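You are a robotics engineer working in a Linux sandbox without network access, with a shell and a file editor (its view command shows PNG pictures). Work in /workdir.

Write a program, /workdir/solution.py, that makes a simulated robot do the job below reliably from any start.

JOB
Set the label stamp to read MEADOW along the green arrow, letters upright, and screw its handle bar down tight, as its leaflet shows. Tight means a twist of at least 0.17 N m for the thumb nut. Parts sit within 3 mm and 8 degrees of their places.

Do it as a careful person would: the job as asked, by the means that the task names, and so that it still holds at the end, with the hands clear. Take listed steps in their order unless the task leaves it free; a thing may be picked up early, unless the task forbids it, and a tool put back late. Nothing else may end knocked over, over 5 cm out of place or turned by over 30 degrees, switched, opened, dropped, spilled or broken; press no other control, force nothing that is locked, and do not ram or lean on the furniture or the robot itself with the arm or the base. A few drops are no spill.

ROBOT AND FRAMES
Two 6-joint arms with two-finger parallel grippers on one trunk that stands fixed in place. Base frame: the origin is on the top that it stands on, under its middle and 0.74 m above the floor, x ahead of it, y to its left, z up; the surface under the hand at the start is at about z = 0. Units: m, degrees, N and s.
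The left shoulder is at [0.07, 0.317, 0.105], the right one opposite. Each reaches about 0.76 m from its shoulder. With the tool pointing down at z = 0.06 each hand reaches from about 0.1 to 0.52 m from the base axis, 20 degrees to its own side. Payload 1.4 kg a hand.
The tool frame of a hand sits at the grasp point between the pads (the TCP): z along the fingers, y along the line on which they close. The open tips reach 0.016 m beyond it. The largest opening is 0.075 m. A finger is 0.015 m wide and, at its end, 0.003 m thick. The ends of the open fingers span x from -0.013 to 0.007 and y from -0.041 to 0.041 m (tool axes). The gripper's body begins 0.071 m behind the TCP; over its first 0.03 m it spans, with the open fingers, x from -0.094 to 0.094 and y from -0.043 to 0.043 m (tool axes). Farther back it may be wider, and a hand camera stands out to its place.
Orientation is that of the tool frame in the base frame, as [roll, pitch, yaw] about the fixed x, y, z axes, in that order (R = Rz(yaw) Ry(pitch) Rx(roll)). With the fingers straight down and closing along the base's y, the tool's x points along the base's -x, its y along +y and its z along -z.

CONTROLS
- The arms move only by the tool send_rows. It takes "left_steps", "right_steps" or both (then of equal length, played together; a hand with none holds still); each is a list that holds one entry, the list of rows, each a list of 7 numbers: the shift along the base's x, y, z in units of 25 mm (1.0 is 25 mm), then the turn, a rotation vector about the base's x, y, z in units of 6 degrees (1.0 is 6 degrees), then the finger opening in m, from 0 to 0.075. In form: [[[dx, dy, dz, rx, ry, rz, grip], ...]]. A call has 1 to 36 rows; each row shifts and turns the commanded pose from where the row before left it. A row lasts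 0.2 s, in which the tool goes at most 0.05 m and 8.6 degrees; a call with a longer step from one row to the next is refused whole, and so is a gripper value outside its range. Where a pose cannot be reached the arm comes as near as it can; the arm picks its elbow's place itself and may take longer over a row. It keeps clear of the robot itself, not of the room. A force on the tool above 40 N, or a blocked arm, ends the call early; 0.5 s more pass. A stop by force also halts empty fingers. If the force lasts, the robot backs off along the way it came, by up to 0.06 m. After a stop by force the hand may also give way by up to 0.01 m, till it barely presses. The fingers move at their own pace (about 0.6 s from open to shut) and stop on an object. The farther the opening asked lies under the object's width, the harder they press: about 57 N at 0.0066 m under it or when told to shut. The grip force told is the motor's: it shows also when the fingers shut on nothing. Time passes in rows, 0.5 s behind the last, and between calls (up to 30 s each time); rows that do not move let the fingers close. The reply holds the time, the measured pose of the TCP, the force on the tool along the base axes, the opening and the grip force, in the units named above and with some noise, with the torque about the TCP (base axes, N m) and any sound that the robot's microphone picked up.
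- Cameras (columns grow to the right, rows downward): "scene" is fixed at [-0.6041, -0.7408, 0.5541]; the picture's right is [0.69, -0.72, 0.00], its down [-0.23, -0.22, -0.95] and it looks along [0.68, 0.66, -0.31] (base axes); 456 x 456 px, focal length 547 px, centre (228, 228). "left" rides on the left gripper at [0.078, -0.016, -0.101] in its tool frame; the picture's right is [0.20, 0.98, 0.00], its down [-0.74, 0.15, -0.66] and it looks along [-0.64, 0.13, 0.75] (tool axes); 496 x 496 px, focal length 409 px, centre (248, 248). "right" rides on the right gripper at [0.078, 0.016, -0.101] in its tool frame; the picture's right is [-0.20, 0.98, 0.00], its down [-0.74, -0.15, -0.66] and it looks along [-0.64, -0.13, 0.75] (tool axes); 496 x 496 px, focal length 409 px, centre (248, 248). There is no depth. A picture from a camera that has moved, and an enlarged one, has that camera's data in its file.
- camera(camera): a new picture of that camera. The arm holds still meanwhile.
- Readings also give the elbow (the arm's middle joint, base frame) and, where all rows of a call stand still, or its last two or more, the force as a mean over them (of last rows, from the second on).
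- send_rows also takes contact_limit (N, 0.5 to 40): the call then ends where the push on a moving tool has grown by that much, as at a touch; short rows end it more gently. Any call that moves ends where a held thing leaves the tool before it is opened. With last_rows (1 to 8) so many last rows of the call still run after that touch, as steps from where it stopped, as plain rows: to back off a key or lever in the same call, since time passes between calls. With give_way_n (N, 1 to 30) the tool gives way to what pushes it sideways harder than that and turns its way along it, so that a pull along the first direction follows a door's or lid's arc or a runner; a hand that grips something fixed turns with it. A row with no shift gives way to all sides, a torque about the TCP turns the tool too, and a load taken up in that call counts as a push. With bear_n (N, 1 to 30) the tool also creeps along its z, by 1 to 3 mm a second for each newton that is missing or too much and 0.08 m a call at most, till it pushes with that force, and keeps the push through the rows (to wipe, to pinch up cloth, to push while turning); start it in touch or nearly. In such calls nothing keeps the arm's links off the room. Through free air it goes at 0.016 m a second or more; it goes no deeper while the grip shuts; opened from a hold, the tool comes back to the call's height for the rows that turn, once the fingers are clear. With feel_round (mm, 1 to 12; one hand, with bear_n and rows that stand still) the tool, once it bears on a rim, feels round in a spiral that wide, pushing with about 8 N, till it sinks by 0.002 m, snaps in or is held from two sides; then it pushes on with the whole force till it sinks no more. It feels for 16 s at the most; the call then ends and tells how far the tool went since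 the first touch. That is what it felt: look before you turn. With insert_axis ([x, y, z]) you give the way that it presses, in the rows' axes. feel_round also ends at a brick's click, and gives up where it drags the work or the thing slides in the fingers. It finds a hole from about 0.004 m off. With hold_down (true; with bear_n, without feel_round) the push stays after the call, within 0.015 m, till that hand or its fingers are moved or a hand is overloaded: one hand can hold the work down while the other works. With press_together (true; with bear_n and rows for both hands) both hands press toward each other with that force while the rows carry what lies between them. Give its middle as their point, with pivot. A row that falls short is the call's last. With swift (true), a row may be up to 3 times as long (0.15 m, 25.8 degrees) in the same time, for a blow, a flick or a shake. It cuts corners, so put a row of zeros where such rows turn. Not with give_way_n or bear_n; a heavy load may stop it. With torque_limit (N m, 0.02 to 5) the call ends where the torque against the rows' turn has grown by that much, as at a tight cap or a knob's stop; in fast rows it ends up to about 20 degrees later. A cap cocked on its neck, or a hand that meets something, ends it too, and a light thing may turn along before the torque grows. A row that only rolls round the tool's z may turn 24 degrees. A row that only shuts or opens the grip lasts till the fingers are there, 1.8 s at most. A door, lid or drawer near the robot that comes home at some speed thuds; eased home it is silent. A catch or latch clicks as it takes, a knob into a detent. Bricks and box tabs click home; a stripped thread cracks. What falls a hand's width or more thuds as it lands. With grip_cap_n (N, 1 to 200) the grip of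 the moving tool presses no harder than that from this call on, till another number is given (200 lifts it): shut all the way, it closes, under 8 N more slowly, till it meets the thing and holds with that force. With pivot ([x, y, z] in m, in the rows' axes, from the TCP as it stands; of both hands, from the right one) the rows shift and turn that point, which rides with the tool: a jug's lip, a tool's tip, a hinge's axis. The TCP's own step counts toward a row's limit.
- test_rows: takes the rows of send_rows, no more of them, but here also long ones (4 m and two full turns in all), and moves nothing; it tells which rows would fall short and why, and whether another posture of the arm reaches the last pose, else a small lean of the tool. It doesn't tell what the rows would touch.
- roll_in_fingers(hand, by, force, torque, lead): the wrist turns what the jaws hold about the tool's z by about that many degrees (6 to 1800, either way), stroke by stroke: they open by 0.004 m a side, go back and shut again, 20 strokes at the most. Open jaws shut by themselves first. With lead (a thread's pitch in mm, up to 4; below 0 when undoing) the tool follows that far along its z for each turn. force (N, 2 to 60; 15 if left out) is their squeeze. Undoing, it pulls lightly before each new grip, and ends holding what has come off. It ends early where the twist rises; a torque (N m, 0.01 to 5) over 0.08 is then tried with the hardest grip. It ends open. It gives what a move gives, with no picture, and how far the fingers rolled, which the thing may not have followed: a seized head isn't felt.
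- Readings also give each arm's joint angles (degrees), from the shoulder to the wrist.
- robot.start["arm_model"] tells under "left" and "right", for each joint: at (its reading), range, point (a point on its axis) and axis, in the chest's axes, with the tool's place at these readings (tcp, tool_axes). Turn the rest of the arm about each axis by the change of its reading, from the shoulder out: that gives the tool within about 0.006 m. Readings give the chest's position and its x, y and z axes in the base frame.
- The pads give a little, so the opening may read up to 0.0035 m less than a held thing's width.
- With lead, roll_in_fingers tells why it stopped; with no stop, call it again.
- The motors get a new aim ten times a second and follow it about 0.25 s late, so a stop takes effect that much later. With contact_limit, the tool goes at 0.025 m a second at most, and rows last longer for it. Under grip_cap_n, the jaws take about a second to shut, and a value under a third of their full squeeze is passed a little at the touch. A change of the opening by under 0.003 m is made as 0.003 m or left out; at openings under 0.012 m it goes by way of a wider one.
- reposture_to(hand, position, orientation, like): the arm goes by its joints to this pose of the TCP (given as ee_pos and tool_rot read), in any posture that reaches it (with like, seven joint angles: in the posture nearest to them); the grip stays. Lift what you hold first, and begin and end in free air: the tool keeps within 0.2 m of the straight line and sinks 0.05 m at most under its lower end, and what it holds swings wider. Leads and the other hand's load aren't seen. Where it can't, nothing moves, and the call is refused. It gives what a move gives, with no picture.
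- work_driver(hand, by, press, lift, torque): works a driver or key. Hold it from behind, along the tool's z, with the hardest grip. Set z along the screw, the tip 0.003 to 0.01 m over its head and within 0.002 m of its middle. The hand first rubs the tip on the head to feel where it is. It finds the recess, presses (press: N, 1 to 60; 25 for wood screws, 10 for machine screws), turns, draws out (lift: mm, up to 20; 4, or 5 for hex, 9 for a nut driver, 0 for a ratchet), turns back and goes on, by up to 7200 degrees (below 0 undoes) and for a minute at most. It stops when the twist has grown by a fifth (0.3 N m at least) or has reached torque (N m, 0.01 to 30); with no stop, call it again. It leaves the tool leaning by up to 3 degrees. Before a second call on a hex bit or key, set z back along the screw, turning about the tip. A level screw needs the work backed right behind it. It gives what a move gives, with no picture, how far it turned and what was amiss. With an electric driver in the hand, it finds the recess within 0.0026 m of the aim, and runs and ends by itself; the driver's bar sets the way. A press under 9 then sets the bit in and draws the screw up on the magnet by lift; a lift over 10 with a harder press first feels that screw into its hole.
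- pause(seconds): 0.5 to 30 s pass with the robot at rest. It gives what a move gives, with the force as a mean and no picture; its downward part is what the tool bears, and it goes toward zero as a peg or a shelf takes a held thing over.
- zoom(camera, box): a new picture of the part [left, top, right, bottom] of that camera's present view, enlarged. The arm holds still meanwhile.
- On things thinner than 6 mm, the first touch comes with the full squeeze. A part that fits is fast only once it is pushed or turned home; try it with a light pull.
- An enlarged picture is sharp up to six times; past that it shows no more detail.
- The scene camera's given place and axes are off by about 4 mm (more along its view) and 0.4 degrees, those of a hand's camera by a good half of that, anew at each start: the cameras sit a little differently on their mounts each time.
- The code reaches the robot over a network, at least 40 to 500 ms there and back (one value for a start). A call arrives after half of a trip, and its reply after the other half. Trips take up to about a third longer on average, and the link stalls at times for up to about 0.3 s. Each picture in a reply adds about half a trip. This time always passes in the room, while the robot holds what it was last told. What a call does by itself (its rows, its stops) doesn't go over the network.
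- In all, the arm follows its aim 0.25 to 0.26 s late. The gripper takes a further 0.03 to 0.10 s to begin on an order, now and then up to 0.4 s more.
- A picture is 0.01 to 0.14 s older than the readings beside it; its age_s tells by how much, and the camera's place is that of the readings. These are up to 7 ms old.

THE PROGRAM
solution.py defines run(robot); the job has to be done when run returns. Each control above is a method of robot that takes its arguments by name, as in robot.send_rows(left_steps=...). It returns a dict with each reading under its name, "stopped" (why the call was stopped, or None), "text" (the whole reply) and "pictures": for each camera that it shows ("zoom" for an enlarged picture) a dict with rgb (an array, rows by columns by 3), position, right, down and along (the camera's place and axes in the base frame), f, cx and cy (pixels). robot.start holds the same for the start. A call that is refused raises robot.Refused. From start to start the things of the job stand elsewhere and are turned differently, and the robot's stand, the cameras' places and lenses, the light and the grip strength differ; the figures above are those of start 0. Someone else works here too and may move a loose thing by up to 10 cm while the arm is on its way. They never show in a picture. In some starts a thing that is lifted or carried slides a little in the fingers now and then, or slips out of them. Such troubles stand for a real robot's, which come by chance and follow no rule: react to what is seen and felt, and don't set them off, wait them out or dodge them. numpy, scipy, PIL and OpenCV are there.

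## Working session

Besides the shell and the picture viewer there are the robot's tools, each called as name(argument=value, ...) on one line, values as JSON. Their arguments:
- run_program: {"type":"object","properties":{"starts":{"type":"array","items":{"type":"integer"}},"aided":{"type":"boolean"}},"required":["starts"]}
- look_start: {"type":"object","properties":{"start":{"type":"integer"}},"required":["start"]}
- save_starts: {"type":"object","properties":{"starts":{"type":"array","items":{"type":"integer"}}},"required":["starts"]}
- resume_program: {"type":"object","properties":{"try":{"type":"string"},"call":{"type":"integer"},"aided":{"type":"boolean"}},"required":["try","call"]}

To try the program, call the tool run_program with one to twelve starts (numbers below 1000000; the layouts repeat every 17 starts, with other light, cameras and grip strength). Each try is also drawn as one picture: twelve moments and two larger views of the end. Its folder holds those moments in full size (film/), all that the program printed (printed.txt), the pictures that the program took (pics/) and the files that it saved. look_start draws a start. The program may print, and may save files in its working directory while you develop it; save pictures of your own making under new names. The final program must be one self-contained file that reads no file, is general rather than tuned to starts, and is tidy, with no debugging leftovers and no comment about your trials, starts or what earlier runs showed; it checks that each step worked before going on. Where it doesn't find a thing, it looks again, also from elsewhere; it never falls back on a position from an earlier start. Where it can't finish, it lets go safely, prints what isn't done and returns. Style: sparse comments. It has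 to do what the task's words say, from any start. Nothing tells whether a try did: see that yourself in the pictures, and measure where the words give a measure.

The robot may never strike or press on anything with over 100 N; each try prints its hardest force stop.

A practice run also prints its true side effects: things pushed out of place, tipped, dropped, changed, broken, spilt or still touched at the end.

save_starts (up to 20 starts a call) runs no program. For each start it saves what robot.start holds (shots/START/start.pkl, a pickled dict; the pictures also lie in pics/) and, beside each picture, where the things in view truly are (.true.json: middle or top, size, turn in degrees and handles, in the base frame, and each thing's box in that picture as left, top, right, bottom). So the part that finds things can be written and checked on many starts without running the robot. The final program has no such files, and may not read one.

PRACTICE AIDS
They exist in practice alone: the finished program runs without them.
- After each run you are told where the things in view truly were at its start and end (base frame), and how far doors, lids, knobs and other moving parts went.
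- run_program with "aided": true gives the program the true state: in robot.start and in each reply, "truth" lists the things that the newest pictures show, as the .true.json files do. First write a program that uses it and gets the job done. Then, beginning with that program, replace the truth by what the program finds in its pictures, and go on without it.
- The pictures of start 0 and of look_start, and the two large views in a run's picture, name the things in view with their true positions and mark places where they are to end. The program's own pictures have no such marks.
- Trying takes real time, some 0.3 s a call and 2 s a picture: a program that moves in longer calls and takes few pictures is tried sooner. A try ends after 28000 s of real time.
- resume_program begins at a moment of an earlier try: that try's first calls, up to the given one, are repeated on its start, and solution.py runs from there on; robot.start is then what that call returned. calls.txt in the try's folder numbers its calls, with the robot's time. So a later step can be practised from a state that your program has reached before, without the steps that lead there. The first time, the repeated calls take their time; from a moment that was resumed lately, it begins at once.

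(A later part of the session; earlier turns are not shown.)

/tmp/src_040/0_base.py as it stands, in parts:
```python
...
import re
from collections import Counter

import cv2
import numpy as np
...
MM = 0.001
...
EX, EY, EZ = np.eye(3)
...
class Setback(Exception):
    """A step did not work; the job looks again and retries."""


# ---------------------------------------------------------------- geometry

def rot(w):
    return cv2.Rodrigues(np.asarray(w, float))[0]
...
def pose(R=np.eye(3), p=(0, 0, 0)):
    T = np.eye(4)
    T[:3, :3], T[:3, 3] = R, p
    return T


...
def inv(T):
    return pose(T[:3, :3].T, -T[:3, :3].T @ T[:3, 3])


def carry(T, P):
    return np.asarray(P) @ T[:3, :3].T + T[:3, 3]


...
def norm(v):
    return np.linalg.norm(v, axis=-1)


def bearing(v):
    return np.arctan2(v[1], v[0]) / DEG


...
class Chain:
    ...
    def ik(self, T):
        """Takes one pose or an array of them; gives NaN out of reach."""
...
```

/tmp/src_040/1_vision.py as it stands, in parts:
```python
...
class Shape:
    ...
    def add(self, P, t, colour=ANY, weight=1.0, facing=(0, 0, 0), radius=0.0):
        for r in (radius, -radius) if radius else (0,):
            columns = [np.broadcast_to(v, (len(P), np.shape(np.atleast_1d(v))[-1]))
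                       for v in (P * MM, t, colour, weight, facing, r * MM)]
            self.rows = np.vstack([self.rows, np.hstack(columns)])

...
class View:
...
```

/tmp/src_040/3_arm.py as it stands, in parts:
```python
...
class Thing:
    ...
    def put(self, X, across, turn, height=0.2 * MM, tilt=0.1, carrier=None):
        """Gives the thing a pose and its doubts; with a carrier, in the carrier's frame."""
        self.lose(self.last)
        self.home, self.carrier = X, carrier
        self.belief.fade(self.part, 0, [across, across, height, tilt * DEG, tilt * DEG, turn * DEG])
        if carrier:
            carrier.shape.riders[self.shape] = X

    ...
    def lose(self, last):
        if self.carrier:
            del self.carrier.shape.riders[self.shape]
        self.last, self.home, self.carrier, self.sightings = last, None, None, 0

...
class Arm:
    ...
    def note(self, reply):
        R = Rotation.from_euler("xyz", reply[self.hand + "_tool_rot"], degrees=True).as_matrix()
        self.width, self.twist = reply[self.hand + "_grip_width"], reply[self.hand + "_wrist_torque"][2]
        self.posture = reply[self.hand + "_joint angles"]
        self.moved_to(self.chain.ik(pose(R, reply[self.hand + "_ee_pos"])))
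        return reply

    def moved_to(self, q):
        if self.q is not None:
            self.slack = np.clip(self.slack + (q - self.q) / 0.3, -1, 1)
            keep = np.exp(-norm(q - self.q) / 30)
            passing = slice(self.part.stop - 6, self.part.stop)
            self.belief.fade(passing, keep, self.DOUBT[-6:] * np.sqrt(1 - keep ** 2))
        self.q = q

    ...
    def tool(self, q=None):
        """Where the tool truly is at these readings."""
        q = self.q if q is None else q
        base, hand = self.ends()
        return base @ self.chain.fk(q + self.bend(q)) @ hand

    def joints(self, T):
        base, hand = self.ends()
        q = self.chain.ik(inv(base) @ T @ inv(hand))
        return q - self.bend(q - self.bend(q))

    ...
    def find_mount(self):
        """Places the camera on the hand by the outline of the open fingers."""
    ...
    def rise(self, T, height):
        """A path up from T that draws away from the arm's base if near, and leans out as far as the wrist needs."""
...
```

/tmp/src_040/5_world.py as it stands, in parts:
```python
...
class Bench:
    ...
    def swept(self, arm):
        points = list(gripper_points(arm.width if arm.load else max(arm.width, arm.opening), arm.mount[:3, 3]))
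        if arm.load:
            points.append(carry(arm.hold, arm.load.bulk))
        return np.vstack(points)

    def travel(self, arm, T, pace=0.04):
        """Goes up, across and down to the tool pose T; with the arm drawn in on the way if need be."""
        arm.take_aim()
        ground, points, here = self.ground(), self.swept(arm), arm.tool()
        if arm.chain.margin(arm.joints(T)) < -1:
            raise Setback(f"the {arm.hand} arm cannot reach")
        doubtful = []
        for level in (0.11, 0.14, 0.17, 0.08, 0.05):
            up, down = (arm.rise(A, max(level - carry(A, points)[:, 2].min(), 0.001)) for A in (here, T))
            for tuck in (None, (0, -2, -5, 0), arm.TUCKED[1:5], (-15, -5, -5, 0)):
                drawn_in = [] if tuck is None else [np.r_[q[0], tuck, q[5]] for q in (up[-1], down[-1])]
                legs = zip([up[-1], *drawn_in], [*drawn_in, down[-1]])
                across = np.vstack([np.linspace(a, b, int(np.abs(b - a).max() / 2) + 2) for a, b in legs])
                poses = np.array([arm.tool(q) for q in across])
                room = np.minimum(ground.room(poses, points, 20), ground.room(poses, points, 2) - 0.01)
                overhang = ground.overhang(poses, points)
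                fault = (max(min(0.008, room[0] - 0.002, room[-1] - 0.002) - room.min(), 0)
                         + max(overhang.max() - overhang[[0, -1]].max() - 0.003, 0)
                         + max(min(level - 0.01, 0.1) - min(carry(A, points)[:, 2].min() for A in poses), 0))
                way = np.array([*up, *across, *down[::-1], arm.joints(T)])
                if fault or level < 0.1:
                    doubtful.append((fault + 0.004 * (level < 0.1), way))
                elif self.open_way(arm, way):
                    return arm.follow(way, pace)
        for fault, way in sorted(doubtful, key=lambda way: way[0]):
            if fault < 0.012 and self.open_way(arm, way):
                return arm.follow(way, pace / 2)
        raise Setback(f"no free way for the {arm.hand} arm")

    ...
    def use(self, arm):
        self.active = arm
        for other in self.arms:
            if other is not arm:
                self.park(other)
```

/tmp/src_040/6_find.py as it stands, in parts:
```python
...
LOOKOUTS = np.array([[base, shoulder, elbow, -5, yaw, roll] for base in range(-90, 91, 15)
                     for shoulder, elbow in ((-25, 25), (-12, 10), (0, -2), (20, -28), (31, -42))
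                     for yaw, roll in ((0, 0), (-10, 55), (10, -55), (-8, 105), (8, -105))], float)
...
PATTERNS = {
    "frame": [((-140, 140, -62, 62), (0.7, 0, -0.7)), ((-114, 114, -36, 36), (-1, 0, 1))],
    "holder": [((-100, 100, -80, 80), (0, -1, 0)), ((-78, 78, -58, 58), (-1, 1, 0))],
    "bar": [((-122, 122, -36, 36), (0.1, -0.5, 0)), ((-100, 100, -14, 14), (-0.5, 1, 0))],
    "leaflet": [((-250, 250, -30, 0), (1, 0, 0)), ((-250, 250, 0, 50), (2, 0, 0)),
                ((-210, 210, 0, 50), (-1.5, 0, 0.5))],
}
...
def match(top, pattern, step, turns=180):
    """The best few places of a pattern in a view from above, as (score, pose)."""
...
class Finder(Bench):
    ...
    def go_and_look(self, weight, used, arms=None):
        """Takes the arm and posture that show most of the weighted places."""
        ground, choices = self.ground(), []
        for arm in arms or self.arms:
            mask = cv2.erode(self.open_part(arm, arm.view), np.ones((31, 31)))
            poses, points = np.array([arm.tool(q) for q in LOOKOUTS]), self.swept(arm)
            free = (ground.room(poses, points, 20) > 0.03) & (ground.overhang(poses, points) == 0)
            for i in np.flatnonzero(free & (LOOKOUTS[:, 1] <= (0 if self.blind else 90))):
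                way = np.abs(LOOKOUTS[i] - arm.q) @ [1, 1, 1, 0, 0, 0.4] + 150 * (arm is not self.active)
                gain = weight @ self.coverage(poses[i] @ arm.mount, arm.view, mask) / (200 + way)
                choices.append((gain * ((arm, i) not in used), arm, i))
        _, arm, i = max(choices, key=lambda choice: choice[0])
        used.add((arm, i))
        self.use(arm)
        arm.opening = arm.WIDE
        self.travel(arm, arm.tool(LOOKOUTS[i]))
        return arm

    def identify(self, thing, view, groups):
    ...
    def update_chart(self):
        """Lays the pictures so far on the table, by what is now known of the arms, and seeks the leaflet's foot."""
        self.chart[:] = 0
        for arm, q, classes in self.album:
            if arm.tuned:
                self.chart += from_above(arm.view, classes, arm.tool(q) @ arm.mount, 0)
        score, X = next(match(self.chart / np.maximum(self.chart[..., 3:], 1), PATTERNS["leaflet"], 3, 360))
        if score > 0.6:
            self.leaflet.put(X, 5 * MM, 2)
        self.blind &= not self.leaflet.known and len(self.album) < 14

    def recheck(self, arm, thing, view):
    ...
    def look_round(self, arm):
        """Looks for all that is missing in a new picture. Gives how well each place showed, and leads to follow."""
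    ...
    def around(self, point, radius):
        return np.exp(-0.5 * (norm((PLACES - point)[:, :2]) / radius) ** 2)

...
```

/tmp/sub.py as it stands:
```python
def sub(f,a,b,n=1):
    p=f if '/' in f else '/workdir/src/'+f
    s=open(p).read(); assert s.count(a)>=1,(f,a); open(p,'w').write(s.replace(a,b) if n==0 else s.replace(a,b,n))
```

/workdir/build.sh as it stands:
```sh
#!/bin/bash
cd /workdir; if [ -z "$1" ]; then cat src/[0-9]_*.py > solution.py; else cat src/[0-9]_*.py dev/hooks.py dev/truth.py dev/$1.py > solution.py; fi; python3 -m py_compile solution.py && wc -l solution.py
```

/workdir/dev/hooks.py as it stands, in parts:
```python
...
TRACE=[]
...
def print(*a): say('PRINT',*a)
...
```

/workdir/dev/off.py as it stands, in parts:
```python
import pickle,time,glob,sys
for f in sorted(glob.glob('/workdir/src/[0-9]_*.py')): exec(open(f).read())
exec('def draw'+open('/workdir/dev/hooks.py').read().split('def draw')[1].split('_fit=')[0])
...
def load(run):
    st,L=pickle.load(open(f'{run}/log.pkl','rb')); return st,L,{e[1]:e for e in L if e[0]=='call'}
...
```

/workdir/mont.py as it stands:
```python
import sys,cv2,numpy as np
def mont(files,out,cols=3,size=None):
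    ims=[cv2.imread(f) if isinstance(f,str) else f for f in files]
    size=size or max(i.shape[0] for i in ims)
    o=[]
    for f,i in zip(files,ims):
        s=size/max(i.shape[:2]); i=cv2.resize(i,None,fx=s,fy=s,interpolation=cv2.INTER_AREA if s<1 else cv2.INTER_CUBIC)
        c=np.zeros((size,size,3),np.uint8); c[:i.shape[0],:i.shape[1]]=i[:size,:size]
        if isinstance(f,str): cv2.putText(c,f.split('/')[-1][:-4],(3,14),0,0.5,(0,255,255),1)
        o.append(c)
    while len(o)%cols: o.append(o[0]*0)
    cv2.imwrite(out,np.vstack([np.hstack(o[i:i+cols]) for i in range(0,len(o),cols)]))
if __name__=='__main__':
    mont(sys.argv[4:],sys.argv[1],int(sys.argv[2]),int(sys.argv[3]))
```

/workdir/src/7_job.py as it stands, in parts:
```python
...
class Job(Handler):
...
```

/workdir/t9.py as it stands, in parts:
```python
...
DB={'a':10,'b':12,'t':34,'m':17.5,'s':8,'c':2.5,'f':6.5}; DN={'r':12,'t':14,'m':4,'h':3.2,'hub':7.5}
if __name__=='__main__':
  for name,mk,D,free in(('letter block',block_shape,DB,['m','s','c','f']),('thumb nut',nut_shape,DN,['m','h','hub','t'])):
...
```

View /tmp/m1.png

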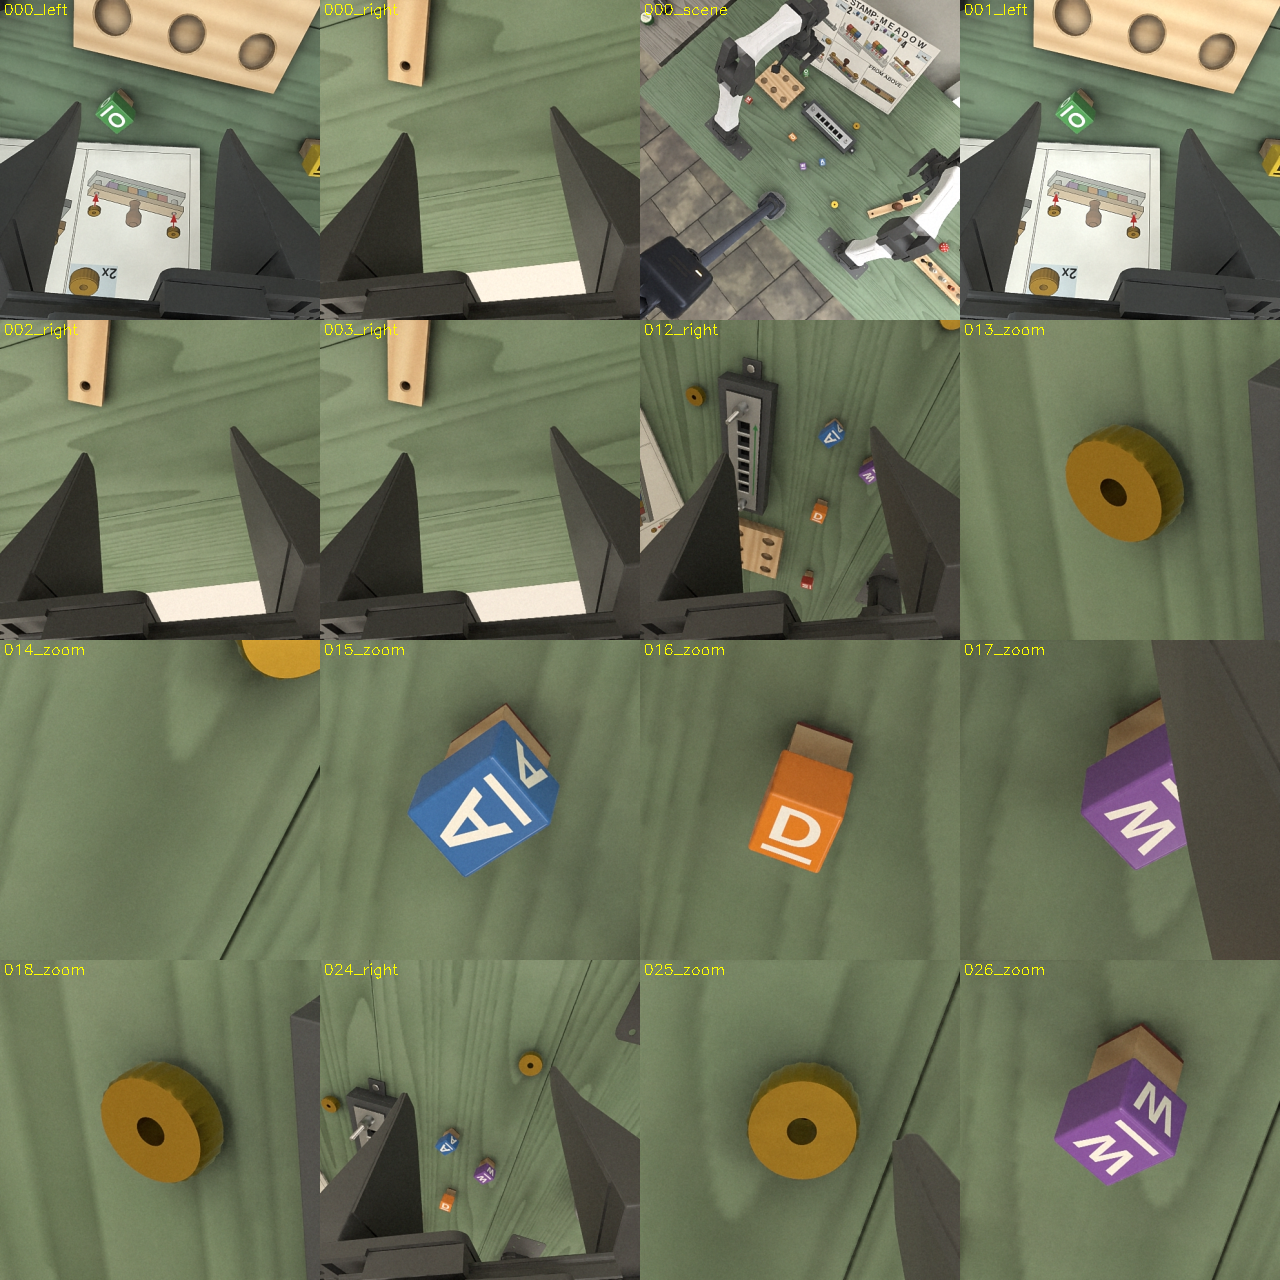

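```bash
cd /workdir && awk '{print $1,$2,$4}' runs/042_start169/calls.txt | sed -n 64,90p | tr '\n' ';'; P=runs/042_start169/pics; python3 mont.py /tmp/m1.png 4 320 $P/031_right.png $P/037_right.png $P/046_right.png $P/055_right.png $P/063_right.png $P/070_right.png $P/079_right.png $P/092_left.png $P/100_left.png $P/101_zoom.png $P/105_left.png runs/042_start169/film/11*; cat dev/t_find.py; cat $P/100_left.json
```

```text
64 107.5 send_rows;65 107.7 camera;66 108.0 zoom;67 109.6 zoom;68 111.3 zoom;69 116.5 reposture_to;70 116.7 test_rows;71 119.0 send_rows;72 119.9 reposture_to;73 120.1 test_rows;74 125.2 send_rows;75 125.4 camera;76 125.7 zoom;77 126.9 zoom;78 127.5 zoom;79 132.0 reposture_to;80 132.2 test_rows;81 137.2 send_rows;82 137.3 camera;83 137.7 zoom;84 140.8 reposture_to;85 142.9 pause;86 143.1 camera;87 143.4 camera;88 144.5 reposture_to;89 146.6 pause;90 146.7 camera;exec(open('/workdir/dev/off.py').read())
import os
os.makedirs('/tmp/o',exist_ok=True); os.chdir('/tmp/o')
exec(open('/workdir/dev/hooks.py').read())
class Fake:
    Refused=ValueError
    def __init__(s,st): s.start=st; s.n=0; s.t=0
    def camera(s,camera): return {**s.call[4],'pictures':{camera:pic(s.call)}}
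    def zoom(s,camera,box):
        c=np.array(box).reshape(2,2).mean(0)
        for z in s.zooms:
            if norm(np.array(z[3]['box']).reshape(2,2).mean(0)-c)<12: return {'pictures':{'zoom':pic(z)}}
        p=pic(s.call); l,t,r,b=box; k=448/(r-l); say('fakezoom')
        return {'pictures':{'zoom':{**p,'rgb':cv2.resize(p['rgb'][t:b,l:r],None,fx=k,fy=k,interpolation=cv2.INTER_CUBIC),'f':p['f']*k,'cx':(p['cx']-l)*k,'cy':(p['cy']-t)*k}}}
for S in sys.argv[1:]:
    st,L,C=load(f'/workdir/runs/{S.split(":")[0]}'); R=Fake(st); RB[0]=R; TRACE.clear()
    for f in glob.glob('*.jpg'): os.remove(f)
    job=Job(R); A={a.hand:a for a in job.arms}
    for e in L:
        if e[0]=='mount': A[e[1]].mount=e[2]
    calls=[e for e in L if e[0]=='call'][:int((S+':999').split(':')[1])]; truth={}
    t0=time.time()
    for i,e in enumerate(calls):
        if e[2] not in('zoom','camera','test_rows'):
            for a in job.arms: a.note(e[4])
        if e[2]=='camera' and i>1:
            R.call,R.n,R.zooms=e,e[1],[]
            for z in calls[i+1:]:
                if z[2]!='zoom': break
                R.zooms.append(z)
            for t in e[4]['truth']: truth[(t['name'],*t['centre'])]=t
            say('LEADS',np.round(job.look_round(A[e[3]['camera']])[1],2).tolist())
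    open(f'/tmp/o/trace{S}.txt','w').write('\n'.join(TRACE))
    out=[]
    for t in job.things:
        if not t.known: out.append(t.name+' MISSING'); continue
        c=t.centre if t.kind!='leaflet' else carry(t.pose,[0,.0965,0])
        k={'block':'letter block','nut':'thumb nut','leaflet':'stamp leaflet'}.get(t.kind,t.name)
        u=min((u for u in truth.values() if u['name']==k),key=lambda u:norm(c[:2]-u['centre'][:2]))
        out.append(f"{t.name.split()[-1]} {norm(c[:2]-u['centre'][:2])/MM:.0f}mm {(bearing(t.pose[:3,0])-u['yaw']+180)%360-180:.0f}"+('' if t.pose[2,2]>.99 else ' LYING'))
    builtins.print(S,f'{time.time()-t0:.0f}s',' | '.join(out))
    builtins.print('rss',__import__('resource').getrusage(0).ru_maxrss>>10)
{"position": [0.0359, 0.5194, 0.2847], "right": [0.5455, 0.8336, 0.0867], "down": [0.6763, -0.499, 0.5418], "along": [0.4949, -0.237, -0.836], "f": 409.4, "cx": 248.0, "cy": 248.0, "age_s": 0.035}
```

View /tmp/m1.png

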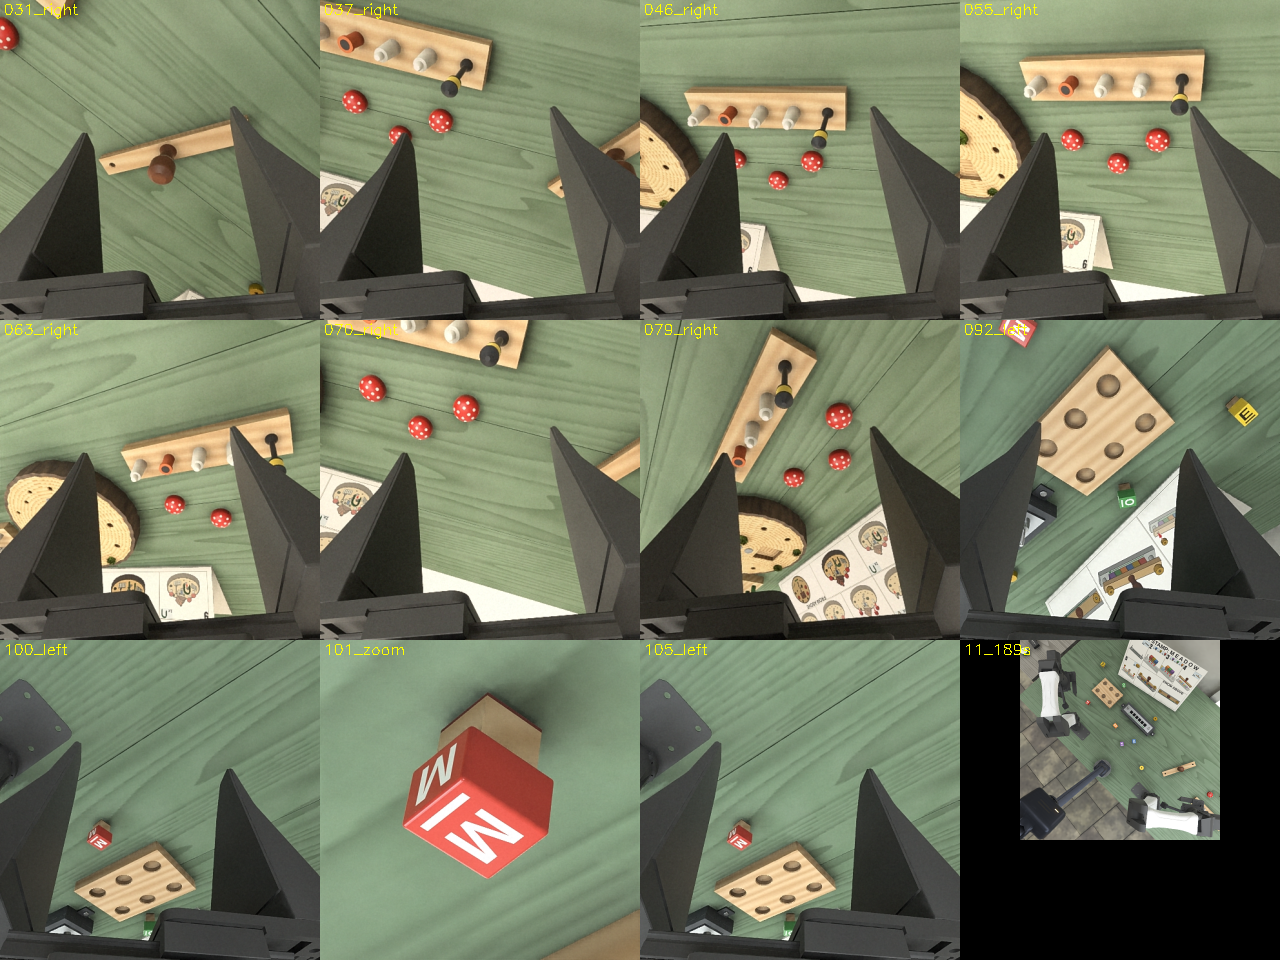

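save_starts(starts=[169])

```text
shots/169: start.pkl, pics/000_scene.true.json, pics/000_right.true.json, pics/000_left.true.json
```

```bash
cd /workdir && cat > dev/t_replay.py <<'EOF'
# offline replay of an unaided run's survey from its pics: python3 dev/t_replay.py RUN START LASTPIC
import sys,json,glob,os,pickle
exec(''.join(open(f).read() for f in sorted(glob.glob('/workdir/src/[0-9]_*.py'))))
def P(f):
    j=json.load(open(f[:-4]+'.json')); j['rgb']=cv2.imread(f)[...,::-1].copy(); return j
class Fake:
    Refused=ValueError
    def camera(s,camera): return {'pictures':{camera:s.p}}
    def zoom(s,camera,box):
        l,t,r,b=box; c=np.array([l+r,t+b])/2; p=s.p
        for z in s.zooms:
            k=z['f']/p['f']; w=z['rgb'].shape[0]; cz=np.array([p['cx']+(w/2-z['cx'])/k,p['cy']+(w/2-z['cy'])/k])
            if norm(cz-c)<12: return {'pictures':{'zoom':z}}
        k=448/(r-l)
        return {'pictures':{'zoom':{**p,'rgb':cv2.resize(p['rgb'][t:b,l:r],None,fx=k,fy=k,interpolation=cv2.INTER_CUBIC),'f':p['f']*k,'cx':(p['cx']-l)*k,'cy':(p['cy']-t)*k}}}
def replay(run,S,last):
    R=Fake(); R.start=pickle.load(open(f'/workdir/shots/{S}/start.pkl','rb')); job=Job(R); A={a.hand:a for a in job.arms}
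    told={h:a.mount.copy() for h,a in A.items()}
    fs=[f for f in sorted(glob.glob(f'/workdir/runs/{run}/pics/*.png')) if 0<int(os.path.basename(f)[:3])<=last+6]
    for i,f in enumerate(fs):
        n,h=os.path.basename(f)[:-4].split('_')
        if h=='zoom' or int(n)>last: continue
        R.p,R.zooms=P(f),[]
        for z in fs[i+1:]:
            if 'zoom' not in z: break
            R.zooms.append(P(z))
        a=A[h]; a.moved_to(a.chain.ik(View(R.p).told@inv(told[h])))
        if int(n)<3: a.find_mount(); continue
        job.active=a; job.look_round(a)
        print(n,h,a.q.round(),[t.name.split()[-1] for t in job.things if t.known], job.leaflet.known and (job.leaflet.pose[:2,3].round(2),round(bearing(job.leaflet.pose[:3,0]))))
    return job
if __name__=='__main__':
    job=replay(sys.argv[1],sys.argv[2],int(sys.argv[3]))
    arm=job.active
    Arm.take_aim=lambda s:None; Bench.use=lambda s,a:None
    def tr(self,arm,T,pace=0.04):
        ground, points, here = self.ground(), self.swept(arm), arm.tool()
        print('from',arm.q.round(),'to',arm.joints(T).round())
        for level in (0.11, 0.17, 0.05):
            up, down = (arm.rise(A, max(level - carry(A, points)[:, 2].min(), 0.001)) for A in (here, T))
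            for tuck in (None, (0, -2, -5, 0), arm.TUCKED[1:5], (-15, -5, -5, 0)):
                drawn_in = [] if tuck is None else [np.r_[q[0], tuck, q[5]] for q in (up[-1], down[-1])]
                legs = zip([up[-1], *drawn_in], [*drawn_in, down[-1]])
                across = np.vstack([np.linspace(a, b, int(np.abs(b - a).max() / 2) + 2) for a, b in legs])
                poses = np.array([arm.tool(q) for q in across])
                room = np.minimum(ground.room(poses, points, 20), ground.room(poses, points, 2) - 0.01)
                overhang = ground.overhang(poses, points)
                print(level,tuck,'room',room[[0,-1]].round(3),room.min().round(3),across[room.argmin()].round(),'over',overhang[[0,-1]].round(3),overhang.max().round(3),'low',round(min(carry(A, points)[:, 2].min() for A in poses),3))
        g=ground.grown[2]; im=np.uint8(np.clip(g*1500,0,255)); im=np.dstack([im,im,np.uint8(np.maximum(im,(ground.outside>0)*90))]); cv2.imwrite('/tmp/m1.png',im[::-1,::-1][100:])
    Bench.travel=tr
    job.go_and_look(job.around(carry(job.frame.pose,-0.08*EX),0.06),set(),[arm])
EOF
python3 dev/t_replay.py 042_start169 169 100 2>&1 | cut -c1-220
```

```text
003 right [  1.  26. -16.  -9.   1.   0.] [] False
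012 right [ 60.  -0.  -2.  -5. -10.  55.] ['frame', 'A', 'D', '1'] False
024 right [ 60. -26.  25.  -5. -10.  56.] ['frame', 'A', 'D', 'W', '1', '2'] False
031 right [  0. -24.  25.  -4. -11.  54.] ['frame', 'A', 'D', 'W', 'bar', '1', '2'] False
037 right [-30. -11.  10.  -5. -10.  55.] ['frame', 'A', 'D', 'W', 'bar', '1', '2'] False
046 right [-45. -12.  10.  -5. -10.  55.] ['frame', 'A', 'D', 'W', 'bar', '1', '2'] False
055 right [-45.   0.  -2.  -5. -10.  55.] ['frame', 'A', 'D', 'W', 'bar', '1', '2'] False
063 right [-60.  -0.  -2.  -5. -10.  55.] ['frame', 'A', 'D', 'W', 'bar', '1', '2'] False
070 right [-30.   0.  -2.  -5. -10.  55.] ['frame', 'A', 'D', 'W', 'bar', '1', '2'] False
079 right [-45.   0.  -2.  -5.   0.   0.] ['frame', 'A', 'D', 'W', 'bar', '1', '2'] False
092 left [  0. -11.  10.  -5.  10. -55.] ['frame', 'holder', 'leaflet', 'E', 'A', 'D', 'O', 'W', 'bar', '1', '2'] (array([0.4 , 0.17]), 90)
100 left [  60.  -25.   25.   -5.    8. -105.] ['frame', 'holder', 'leaflet', 'M', 'E', 'A', 'D', 'O', 'W', 'bar', '1', '2'] (array([0.4 , 0.16]), 87)
from [  60.  -25.   25.   -5.    8. -105.] to [-15.  20. -28.  -5.  -8. 105.]
0.11 None room [0.144 0.134] -0.101 [ 28.  -6.   2.  -5.   1. -16.] over [0. 0.] 0.0 low 0.154
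0.11 (0, -2, -5, 0) room [0.144 0.134] -0.108 [16.  0. -2. -5.  0. 20.] over [0. 0.] 0.0 low 0.154
0.11 [-25.  25.  -5.   0.] room [0.144 0.134] -0.165 [ 28. -25.  25.  -5.   0. -14.] over [0. 0.] 0.0 low 0.143
0.11 (-15, -5, -5, 0) room [0.144 0.134] -0.042 [ 10. -15.  -5.  -5.   0.  36.] over [0. 0.] 0.0 low 0.154
0.17 None room [0.157 0.134] -0.093 [ 28.  -8.   2.  -5.   2. -16.] over [0. 0.] 0.0 low 0.167
0.17 (0, -2, -5, 0) room [0.157 0.134] -0.108 [15.  0. -2. -5.  0. 19.] over [0. 0.] 0.0 low 0.167
0.17 [-25.  25.  -5.   0.] room [0.157 0.134] -0.165 [ 27. -25.  25.  -5.   0. -14.] over [0. 0.] 0.0 low 0.143
0.17 (-15, -5, -5, 0) room [0.157 0.134] -0.042 [ 10. -15.  -5.  -5.   0.  35.] over [0. 0.] 0.0 low 0.167
0.05 None room [0.144 0.134] -0.101 [ 28.  -6.   2.  -5.   1. -16.] over [0. 0.] 0.0 low 0.154
0.05 (0, -2, -5, 0) room [0.144 0.134] -0.108 [16.  0. -2. -5.  0. 20.] over [0. 0.] 0.0 low 0.154
0.05 [-25.  25.  -5.   0.] room [0.144 0.134] -0.165 [ 28. -25.  25.  -5.   0. -14.] over [0. 0.] 0.0 low 0.143
0.05 (-15, -5, -5, 0) room [0.144 0.134] -0.042 [ 10. -15.  -5.  -5.   0.  36.] over [0. 0.] 0.0 low 0.154
```

```bash
cd /workdir && cat > /tmp/p3.py <<'EOF'
exec(open('/tmp/sub.py').read())
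sub('src/6_find.py', '''                ((-210, 210, 0, 50), (-1.5, 0, 0.5))],''', '''                ((-210, 210, 0, 50), (-1.5, 0, 0.5)), ((-170, 170, 50, 150), (-1, 0, 0))],''')
sub('src/6_find.py', '''        if score > 0.6:
            self.leaflet.put(X, 5 * MM, 2)
        self.blind &= not self.leaflet.known and len(self.album) < 14
''', '''        self.leaflet.lose(None)
        if score > 0.6:
            self.leaflet.put(X, 5 * MM, 2)
        self.blind = not self.leaflet.known and len(self.album) < 14
''')
sub('src/6_find.py', '''        _, arm, i = max(choices, key=lambda choice: choice[0])
        used.add((arm, i))
        self.use(arm)
        arm.opening = arm.WIDE
        self.travel(arm, arm.tool(LOOKOUTS[i]))
        return arm
''', '''        for _, arm, i in sorted(choices, key=lambda choice: -choice[0])[:30]:
            used.add((arm, i))
            with suppress(NoWay):
                self.use(arm)
                arm.opening = arm.WIDE
                self.travel(arm, arm.tool(LOOKOUTS[i]))
                return arm
        raise Setback("no place to look from")
''')
sub('src/5_world.py', 'raise Setback(f"no free way for the {arm.hand} arm")', 'raise NoWay(f"no free way for the {arm.hand} arm")')
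sub('src/0_base.py', '''from collections import Counter
''', '''from collections import Counter
from contextlib import suppress
''')
sub('src/0_base.py', '''    """A step did not work; the job looks again and retries."""
''', '''    """A step did not work; the job looks again and retries."""


class NoWay(Setback):
    """No path was found, so nothing has moved."""
''')
EOF
python3 /tmp/p3.py; python3 dev/t_replay.py 042_start169 169 100 2>&1 | cut -c1-200 | sed -n '10,14p'
cat > dev/t_leaf.py <<'EOF'
src=open('/workdir/dev/t_find.py').read()
head,body=src.split('for S in sys.argv[1:]:')
exec(head)
NEW=PATTERNS['leaflet']; OLD=NEW[:3]
for S in sys.argv[1:]:
    st,L,C=load(f'/workdir/runs/{S}'); R=Fake(st); RB[0]=R; TRACE.clear()
    job=Job(R); A={a.hand:a for a in job.arms}
    for e in L:
        if e[0]=='mount': A[e[1]].mount=e[2]
    tr=open(f'/workdir/runs/{S}/trace.txt').read().split('\n')
    N=next((int(l[1:].split()[0]) for l in tr if ' PLAN ' in l),999)
    calls=[e for e in L if e[0]=='call'][:N]; out=[]
    U=[t for e in L if e[0]=='call' and 'truth' in e[4] for t in e[4]['truth'] if t['name']=='stamp leaflet'][0]
    for i,e in enumerate(calls):
        if e[2] not in('zoom','camera','test_rows'):
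            for a in job.arms: a.note(e[4])
        if e[2]=='camera' and i>1:
            R.call,R.n,R.zooms=e,e[1],[]
            for z in calls[i+1:]:
                if z[2]!='zoom': break
                R.zooms.append(z)
            job.look_round(A[e[3]['camera']]); row=[]
            for pat in (OLD,NEW):
                s,X=next(match(job.chart/np.maximum(job.chart[...,3:],1),pat,3,360))
                d=norm(carry(X,[0,.0965,0])[:2]-U['centre'][:2]); a=abs((bearing(X[:3,0])-U['yaw']+180)%360-180)
                row.append((s,d,a))
            out.append(row)
    sym=lambda s,d,a:'.' if s<=0.6 else 'X' if d>0.12 or a>12 else 'o' if d>0.03 else '+'
    builtins.print(S[4:].ljust(9),''.join(sym(*r[0]) for r in out).ljust(26),''.join(sym(*r[1]) for r in out).ljust(26),'%.2f %.2f %dmm %d'%(out[-1][0][0],out[-1][1][0],out[-1][1][1]/MM,out[-1][1][2]),flush=True)
EOF
nproc; ls -d runs/03[2-7]_* runs/041_* | while read d; do [ -f $d/log.pkl ] && basename $d; done > /tmp/list; wc -l /tmp/list
```

```text
079 right [-45.   0.  -2.  -5.   0.   0.] ['frame', 'A', 'D', 'W', 'bar', '1', '2'] False
092 left [  0. -11.  10.  -5.  10. -55.] ['frame', 'holder', 'E', 'A', 'D', 'O', 'W', 'bar', '1', '2'] False
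100 left [  60.  -25.   25.   -5.    8. -105.] ['frame', 'holder', 'M', 'E', 'A', 'D', 'O', 'W', 'bar', '1', '2'] False
from [  60.  -25.   25.   -5.    8. -105.] to [-30. -12.  10.  -5.  10. -55.]
0.11 None room [0.144 0.158] 0.134 [  7. -18.  16.  -5.   9. -76.] over [0. 0.] 0.0 low 0.154
2
31 /tmp/list
```

```bash
cd /workdir && export OMP_NUM_THREADS=1 OPENBLAS_NUM_THREADS=1; (python3 dev/t_leaf.py $(head -16 /tmp/list) > /tmp/l1.txt 2>&1 &  python3 dev/t_leaf.py $(tail -15 /tmp/list) > /tmp/l2.txt 2>&1; wait); cat /tmp/l1.txt /tmp/l2.txt | cut -c1-120
```

```text
Still running in the background as job /tmp/bash_jobs.1000/478bb6266db7 (pid 8872).
```

```bash
cat /tmp/l1.txt /tmp/l2.txt | cut -c1-120
```

```text
start119  ...++++++++++++++++++++++++++++ ...++++++++++++++++++++++++++++ 0.87 0.86 12mm 1
start119  ...++++++++++++++++++++    ...++++++++++++++++++++    0.87 0.86 12mm 1
start122  .XXXX+++++++++             ....X+++++++++             0.86 0.85 2mm 0
start123  .++++++++++                .++++++++++                0.83 0.82 4mm 1
start124  ...X++++++++               ....++++++++               0.81 0.80 14mm 1
start125  ..+++++++++++++++++++++++++++++++++++++++++++++++ ..+++++++++++++++++++++++++++++++++++++++++++++++ 0.90 0.88 
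start126  .X+++++++++++              ..+++++++++++              0.83 0.82 13mm 1
start127  ...+++++++++++++           ...+++++++++++++           0.85 0.84 8mm 1
start128  ...++++++++                ...++++++++                0.81 0.80 9mm 1
start129  ...+++++++++               ...+++++++++               0.83 0.81 0mm 0
start134  .X++++++++++               ..++++++++++               0.83 0.82 4mm 1
start135  .X+++++++++++              ..+++++++++++              0.83 0.82 2mm 1
start136  ......XX+++++++++++        ......+++++++++++++        0.83 0.82 12mm 1
start137  ..XX++++++++++             ....++++++++++             0.82 0.81 21mm 1
start138  .+++++++++++++++           .+++++++++++++++           0.82 0.80 11mm 2
start139  .X...++++++++++++++++++    .....++++++++++++++++++    0.89 0.88 2mm 0
start140  .++++++++++                .++++++++++                0.82 0.81 2mm 1
start141  ....++++++++               ....++++++++               0.85 0.84 14mm 1
start142  ..+++++++++++++++          ..+++++++++++++++          0.86 0.84 8mm 0
start143  ..++++++++++               ..++++++++++               0.82 0.81 6mm 1
start144  .X+++++++++++              .++++++++++++              0.83 0.81 8mm 1
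start145  .Xooooo+++++               ..ooooo+++++               0.83 0.82 5mm 1
start146  .X+++++++++++              ..+++++++++++              0.83 0.82 3mm 0
start151  .X++++++++++++++           ..++++++++++++++           0.92 0.91 6mm 1
```

```bash
sleep 420; cat /tmp/l1.txt /tmp/l2.txt | awk '{o+=($2~/X/); n+=($3~/X/); if ($3~/X/ || $5<0.75) print} END{print NR" surveys; with a phantom: old "o", new "n}' | cut -c1-140; pgrep -f t_leaf; cd /workdir && ./build.sh x15
```

```text
start122  .XXXX+++++++++             ....X+++++++++             0.86 0.85 2mm 0
30 surveys; with a phantom: old 13, new 1
8875
2109 solution.py
```

run_program(starts=[169,171,172,173,174,175], aided=true)

```text
start 169: the program ran to its end; ended at 1360 s after 776 calls; force stops 0; side effects: none; picture: runs/044_start169/film.png
truly, at the start (base frame, m): letter block middle [0.209, 0.34, 0.017], turned -81.0 degrees; letter block middle [0.441, 0.45, 0.017], turned 98.0 degrees; letter block middle [0.239, -0.017, 0.017], turned -38.0 degrees; letter block middle [0.227, 0.124, 0.017], turned 176.0 degrees; letter block middle [0.437, 0.265, 0.017], turned -37.0 degrees; letter block middle [0.178, 0.021, 0.017], turned -36.0 degrees; handle bar middle [0.312, -0.315, 0.032], turned -27.0 degrees; thumb nut middle [0.162, -0.157, 0.007], turned -23.0 degrees; thumb nut middle [0.428, -0.012, 0.007], turned 152.0 degrees; letter holder middle [0.337, 0.305, 0.009], turned -90.0 degrees; stamp leaflet middle [0.602, 0.158, 0.133], turned -79.0 degrees; stamp frame middle [0.352, 0.06, 0.044], turned -90.0 degrees; toy lantern middle [0.242, -0.511, 0.049], turned -90.0 degrees; toadstool cap middle [0.332, -0.54, 0.01], turned -90.0 degrees; toadstool stem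 middle [0.242, -0.553, 0.033], turned -90.0 degrees; toadstool stem middle [0.242, -0.595, 0.033], turned -90.0 degrees
truly, at the end (base frame, m): letter block middle [0.352, 0.115, 0.028], turned -90.0 degrees; letter block middle [0.352, 0.093, 0.028], turned -90.0 degrees; letter block middle [0.352, 0.071, 0.028], turned -90.0 degrees; letter block middle [0.352, 0.049, 0.028], turned -91.0 degrees; handle bar middle [0.352, 0.059, 0.077], turned -90.0 degrees; thumb nut middle [0.352, -0.025, 0.064], turned 28.0 degrees; thumb nut middle [0.353, 0.145, 0.064], turned 137.0 degrees; toy lantern middle [0.242, -0.511, 0.049], turned -90.0 degrees; toadstool stem middle [0.242, -0.553, 0.033], turned -90.0 degrees; toadstool stem middle [0.242, -0.595, 0.033], turned -90.0 degrees; letter holder middle [0.337, 0.305, 0.009], turned -90.0 degrees; peg holder middle [0.242, -0.595, 0.01], turned -90.0 degrees; toadstool cap middle [0.332, -0.54, 0.01], turned -90.0 degrees; chimney pot middle [0.242, -0.637, 0.027], turned -90.0 degrees; toadstool stem middle [0.242, -0.679, 0.033], turned -90.0 degrees; toadstool cap middle [0.337, -0.665, 0.01], turned -90.0 degrees
lookouts 19 [] cpu 96s
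[129 193s] the letter M is not where it was
[776 1360s] Done: the stamp reads MEADOW and both thumb nuts are tight.

start 171: the program ran to its end; ended at 1604 s after 827 calls; force stops 0; side effects: none; picture: runs/044_start171/film.png
truly, at the start (base frame, m): letter block middle [0.451, -0.013, 0.017], turned 80.0 degrees; letter block middle [0.48, 0.28, 0.017], turned 85.0 degrees; letter block middle [0.237, 0.224, 0.017], turned 69.0 degrees; letter block middle [0.472, 0.222, 0.017], turned 166.0 degrees; letter block middle [0.531, 0.35, 0.017], turned -127.0 degrees; letter block middle [0.205, 0.16, 0.017], turned 27.0 degrees; handle bar middle [0.348, -0.338, 0.032], turned 150.0 degrees; thumb nut middle [0.333, -0.118, 0.007], turned -135.0 degrees; letter holder middle [0.337, 0.305, 0.009], turned -90.0 degrees; stamp frame middle [0.352, 0.06, 0.044], turned -90.0 degrees; toy lantern middle [0.242, -0.511, 0.049], turned -90.0 degrees; toadstool cap middle [0.332, -0.54, 0.01], turned -90.0 degrees; toadstool stem middle [0.242, -0.553, 0.033], turned -90.0 degrees; stamp leaflet middle [0.629, 0.065, 0.133], turned -89.0 degrees; toadstool cap middle [0.377, -0.6, 0.01], turned -90.0 degrees; toadstool stem middle [0.242, -0.595, 0.033], turned -90.0 degrees
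truly, at the end (base frame, m): letter block middle [0.352, 0.115, 0.028], turned -90.0 degrees; letter block middle [0.352, 0.093, 0.028], turned -90.0 degrees; letter block middle [0.352, 0.071, 0.028], turned -90.0 degrees; letter block middle [0.352, 0.049, 0.028], turned -90.0 degrees; letter block middle [0.351, 0.005, 0.028], turned -90.0 degrees; handle bar middle [0.352, 0.061, 0.077], turned 90.0 degrees; thumb nut middle [0.351, -0.025, 0.064], turned 37.0 degrees; thumb nut middle [0.352, 0.145, 0.064], turned -139.0 degrees; toy lantern middle [0.242, -0.511, 0.049], turned -90.0 degrees; toadstool stem middle [0.242, -0.553, 0.033], turned -90.0 degrees; toadstool stem middle [0.242, -0.595, 0.033], turned -90.0 degrees; peg holder middle [0.242, -0.595, 0.01], turned -90.0 degrees; letter holder middle [0.337, 0.305, 0.009], turned -90.0 degrees; toadstool cap middle [0.332, -0.54, 0.01], turned -90.0 degrees; chimney pot middle [0.242, -0.637, 0.027], turned -90.0 degrees; toadstool stem middle [0.242, -0.679, 0.033], turned -90.0 degrees
lookouts 13 [] cpu 75s
[390 619s] the right arm stopped in row 6 (right hand): the held thing left the tool; the commanded 
[827 1604s] Done: the stamp reads MEADOW and both thumb nuts are tight.

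start 172: the program ran to its end; ended at 1489 s after 709 calls; force stops 0; side effects: none; picture: runs/044_start172/film.png
truly, at the start (base frame, m): letter block middle [0.205, 0.003, 0.017], turned 96.0 degrees; letter block middle [0.46, 0.027, 0.017], turned 151.0 degrees; letter block middle [0.236, -0.105, 0.017], turned -167.0 degrees; letter block middle [0.426, 0.115, 0.017], turned -166.0 degrees; letter block middle [0.448, 0.171, 0.017], turned -62.0 degrees; letter block middle [0.257, 0.024, 0.017], turned 179.0 degrees; handle bar middle [0.268, -0.411, 0.032], turned 102.0 degrees; thumb nut middle [0.278, -0.226, 0.007], turned 141.0 degrees; thumb nut middle [0.485, -0.295, 0.007], turned 165.0 degrees; letter holder middle [0.337, 0.205, 0.009], turned -90.0 degrees; stamp frame middle [0.352, -0.04, 0.044], turned -90.0 degrees; stamp leaflet middle [0.615, -0.042, 0.133], turned -88.0 degrees; toy lantern middle [0.242, -0.611, 0.049], turned -90.0 degrees; peg holder middle [0.242, -0.695, 0.01], turned -90.0 degrees
truly, at the end (base frame, m): letter block middle [0.353, 0.016, 0.028], turned -90.0 degrees; letter block middle [0.352, -0.006, 0.028], turned -91.0 degrees; letter block middle [0.352, -0.029, 0.028], turned -90.0 degrees; letter block middle [0.352, -0.051, 0.028], turned -90.0 degrees; letter block middle [0.352, -0.095, 0.028], turned -90.0 degrees; handle bar middle [0.352, -0.04, 0.077], turned 90.0 degrees; thumb nut middle [0.353, 0.045, 0.064], turned 61.0 degrees; thumb nut middle [0.352, -0.125, 0.064], turned -2.0 degrees; toy lantern middle [0.242, -0.611, 0.049], turned -90.0 degrees; toadstool stem middle [0.242, -0.653, 0.033], turned -90.0 degrees; letter holder middle [0.337, 0.205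, 0.009], turned -90.0 degrees; toadstool stem middle [0.242, -0.695, 0.033], turned -90.0 degrees; toadstool cap middle [0.332, -0.64, 0.01], turned -90.0 degrees; peg holder middle [0.242, -0.695, 0.01], turned -90.0 degrees; chimney pot middle [0.242, -0.737, 0.027], turned -90.0 degrees; charcoal carton middle [0.237, 0.765, 0.01], turned -96.0 degrees
lookouts 13 [] cpu 72s
[709 1488s] Done: the stamp reads MEADOW and both thumb nuts are tight.

start 173: the program ran to its end; ended at 1629 s after 750 calls; force stops 0; side effects: none; picture: runs/044_start173/film.png
truly, at the start (base frame, m): letter block middle [0.222, 0.006, 0.017], turned -42.0 degrees; letter block middle [0.426, -0.045, 0.017], turned 150.0 degrees; letter block middle [0.435, 0.194, 0.017], turned -25.0 degrees; letter block middle [0.504, 0.286, 0.017], turned -177.0 degrees; letter block middle [0.207, 0.236, 0.017], turned -161.0 degrees; letter block middle [0.382, 0.4, 0.017], turned 54.0 degrees; handle bar middle [0.162, -0.215, 0.032], turned 89.0 degrees; thumb nut middle [0.446, 0.04, 0.007], turned -173.0 degrees; letter holder middle [0.337, 0.205, 0.009], turned -90.0 degrees; stamp frame middle [0.352, -0.04, 0.044], turned -90.0 degrees; stamp leaflet middle [0.591, 0.013, 0.133], turned -93.0 degrees
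truly, at the end (base frame, m): letter block middle [0.352, 0.016, 0.028], turned -90.0 degrees; letter block middle [0.352, -0.007, 0.028], turned -90.0 degrees; letter block middle [0.352, -0.028, 0.028], turned -90.0 degrees; letter block middle [0.352, -0.05, 0.028], turned -90.0 degrees; letter block middle [0.352, -0.072, 0.028], turned -90.0 degrees; letter block middle [0.352, -0.095, 0.028], turned -90.0 degrees; handle bar middle [0.352, -0.04, 0.077], turned 90.0 degrees; thumb nut middle [0.352, 0.045, 0.064], turned -66.0 degrees; thumb nut middle [0.352, -0.125, 0.064], turned -16.0 degrees; toy lantern middle [0.242, -0.611, 0.049], turned -90.0 degrees; toadstool stem middle [0.242, -0.653, 0.033], turned -90.0 degrees; letter holder middle [0.337, 0.205, 0.009], turned -90.0 degrees; toadstool stem middle [0.242, -0.695, 0.033], turned -90.0 degrees; toadstool cap middle [0.332, -0.64, 0.01], turned -90.0 degrees; peg holder middle [0.242, -0.695, 0.01], turned -90.0 degrees; moss tin middle [0.157, 0.765, 0.01], turned -70.0 degrees
lookouts 13 [] cpu 72s
[750 1629s] Done: the stamp reads MEADOW and both thumb nuts are tight.

start 174: the program ran to its end; ended at 1447 s after 747 calls; force stops 0; side effects: none; picture: runs/044_start174/film.png
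truly, at the start (base frame, m): letter block middle [0.074, 0.039, 0.017], turned 114.0 degrees; letter block middle [0.474, 0.0, 0.017], turned -84.0 degrees; letter block middle [0.243, -0.062, 0.017], turned -130.0 degrees; letter block middle [0.43, 0.234, 0.017], turned 133.0 degrees; letter block middle [0.442, -0.112, 0.017], turned -101.0 degrees; letter block middle [0.278, 0.003, 0.017], turned 155.0 degrees; handle bar middle [0.416, -0.305, 0.032], turned -110.0 degrees; thumb nut middle [0.228, -0.143, 0.007], turned -105.0 degrees; thumb nut middle [0.195, -0.025, 0.007], turned 72.0 degrees; letter holder middle [0.337, 0.155, 0.009], turned -90.0 degrees; stamp frame middle [0.352, -0.09, 0.044], turned -90.0 degrees; stamp leaflet middle [0.619, -0.123, 0.133], turned -86.0 degrees; coir tablet middle [0.317, 0.72, 0.01], turned -90.0 degrees
truly, at the end (base frame, m): letter block middle [0.353, -0.035, 0.028], turned -90.0 degrees; letter block middle [0.353, -0.057, 0.028], turned -90.0 degrees; letter block middle [0.352, -0.079, 0.028], turned -90.0 degrees; letter block middle [0.352, -0.101, 0.028], turned -91.0 degrees; letter block middle [0.352, -0.145, 0.028], turned -90.0 degrees; handle bar middle [0.352, -0.09, 0.077], turned -90.0 degrees; thumb nut middle [0.351, -0.175, 0.064], turned -117.0 degrees; thumb nut middle [0.353, -0.005, 0.064], turned -154.0 degrees; toy lantern middle [0.242, -0.661, 0.049], turned -90.0 degrees; letter holder middle [0.337, 0.155, 0.009], turned -90.0 degrees; toadstool stem middle [0.242, -0.703, 0.033], turned -90.0 degrees; moss tin middle [0.157, 0.715, 0.01], turned -70.0 degrees; charcoal carton middle [0.237, 0.715, 0.01], turned -96.0 degrees; toadstool cap middle [0.332, -0.69, 0.01],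 turned -90.0 degrees; stamp frame middle [0.352, -0.09, 0.044], turned -90.0 degrees; coir tablet middle [0.317, 0.72, 0.01], turned -90.0 degrees
lookouts 10 [] cpu 64s
[747 1446s] Done: the stamp reads MEADOW and both thumb nuts are tight.

start 175: the program ran to its end; ended at 1453 s after 797 calls; force stops 0; side effects: none; picture: runs/044_start175/film.png
truly, at the start (base frame, m): letter block middle [0.389, 0.112, 0.017], turned -179.0 degrees; letter block middle [0.125, 0.169, 0.017], turned 179.0 degrees; letter block middle [0.177, 0.073, 0.017], turned 81.0 degrees; letter block middle [0.404, 0.003, 0.017], turned 74.0 degrees; letter block middle [0.376, 0.389, 0.017], turned 3.0 degrees; letter block middle [0.394, 0.046, 0.017], turned 97.0 degrees; handle bar middle [0.302, -0.242, 0.032], turned 100.0 degrees; thumb nut middle [0.224, 0.135, 0.007], turned -151.0 degrees; letter holder middle [0.287, 0.305, 0.009], turned -90.0 degrees; stamp frame middle [0.302, 0.06, 0.044], turned -90.0 degrees; toy lantern middle [0.192, -0.511, 0.049], turned -90.0 degrees; stamp leaflet middle [0.56, 0.014, 0.133], turned -89.0 degrees; toadstool stem middle [0.192, -0.553, 0.033], turned -90.0 degrees; peg holder middle [0.192, -0.595, 0.01], turned -90.0 degrees
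truly, at the end (base frame, m): letter block middle [0.302, 0.114, 0.028], turned -90.0 degrees; letter block middle [0.302, 0.093, 0.028], turned -91.0 degrees; letter block middle [0.302, 0.071, 0.028], turned -90.0 degrees; letter block middle [0.302, 0.048, 0.028], turned -90.0 degrees; handle bar middle [0.301, 0.06, 0.077], turned 90.0 degrees; thumb nut middle [0.302, 0.145, 0.064], turned 12.0 degrees; toy lantern middle [0.192, -0.511, 0.049], turned -90.0 degrees; toadstool stem middle [0.192, -0.553, 0.033], turned -90.0 degrees; letter holder middle [0.287, 0.305, 0.009], turned -90.0 degrees; toadstool stem middle [0.192, -0.595, 0.033], turned -90.0 degrees; toadstool cap middle [0.282, -0.54, 0.01], turned -90.0 degrees; peg holder middle [0.192, -0.595, 0.01], turned -90.0 degrees; toadstool cap middle [0.327, -0.6, 0.01], turned -90.0 degrees; toadstool cap middle [0.287, -0.665, 0.01], turned -90.0 degrees; stamp frame middle [0.302, 0.06, 0.044], turned -90.0 degrees
lookouts 14 [] cpu 74s
[797 1453s] Done: the stamp reads MEADOW and both thumb nuts are tight.
```

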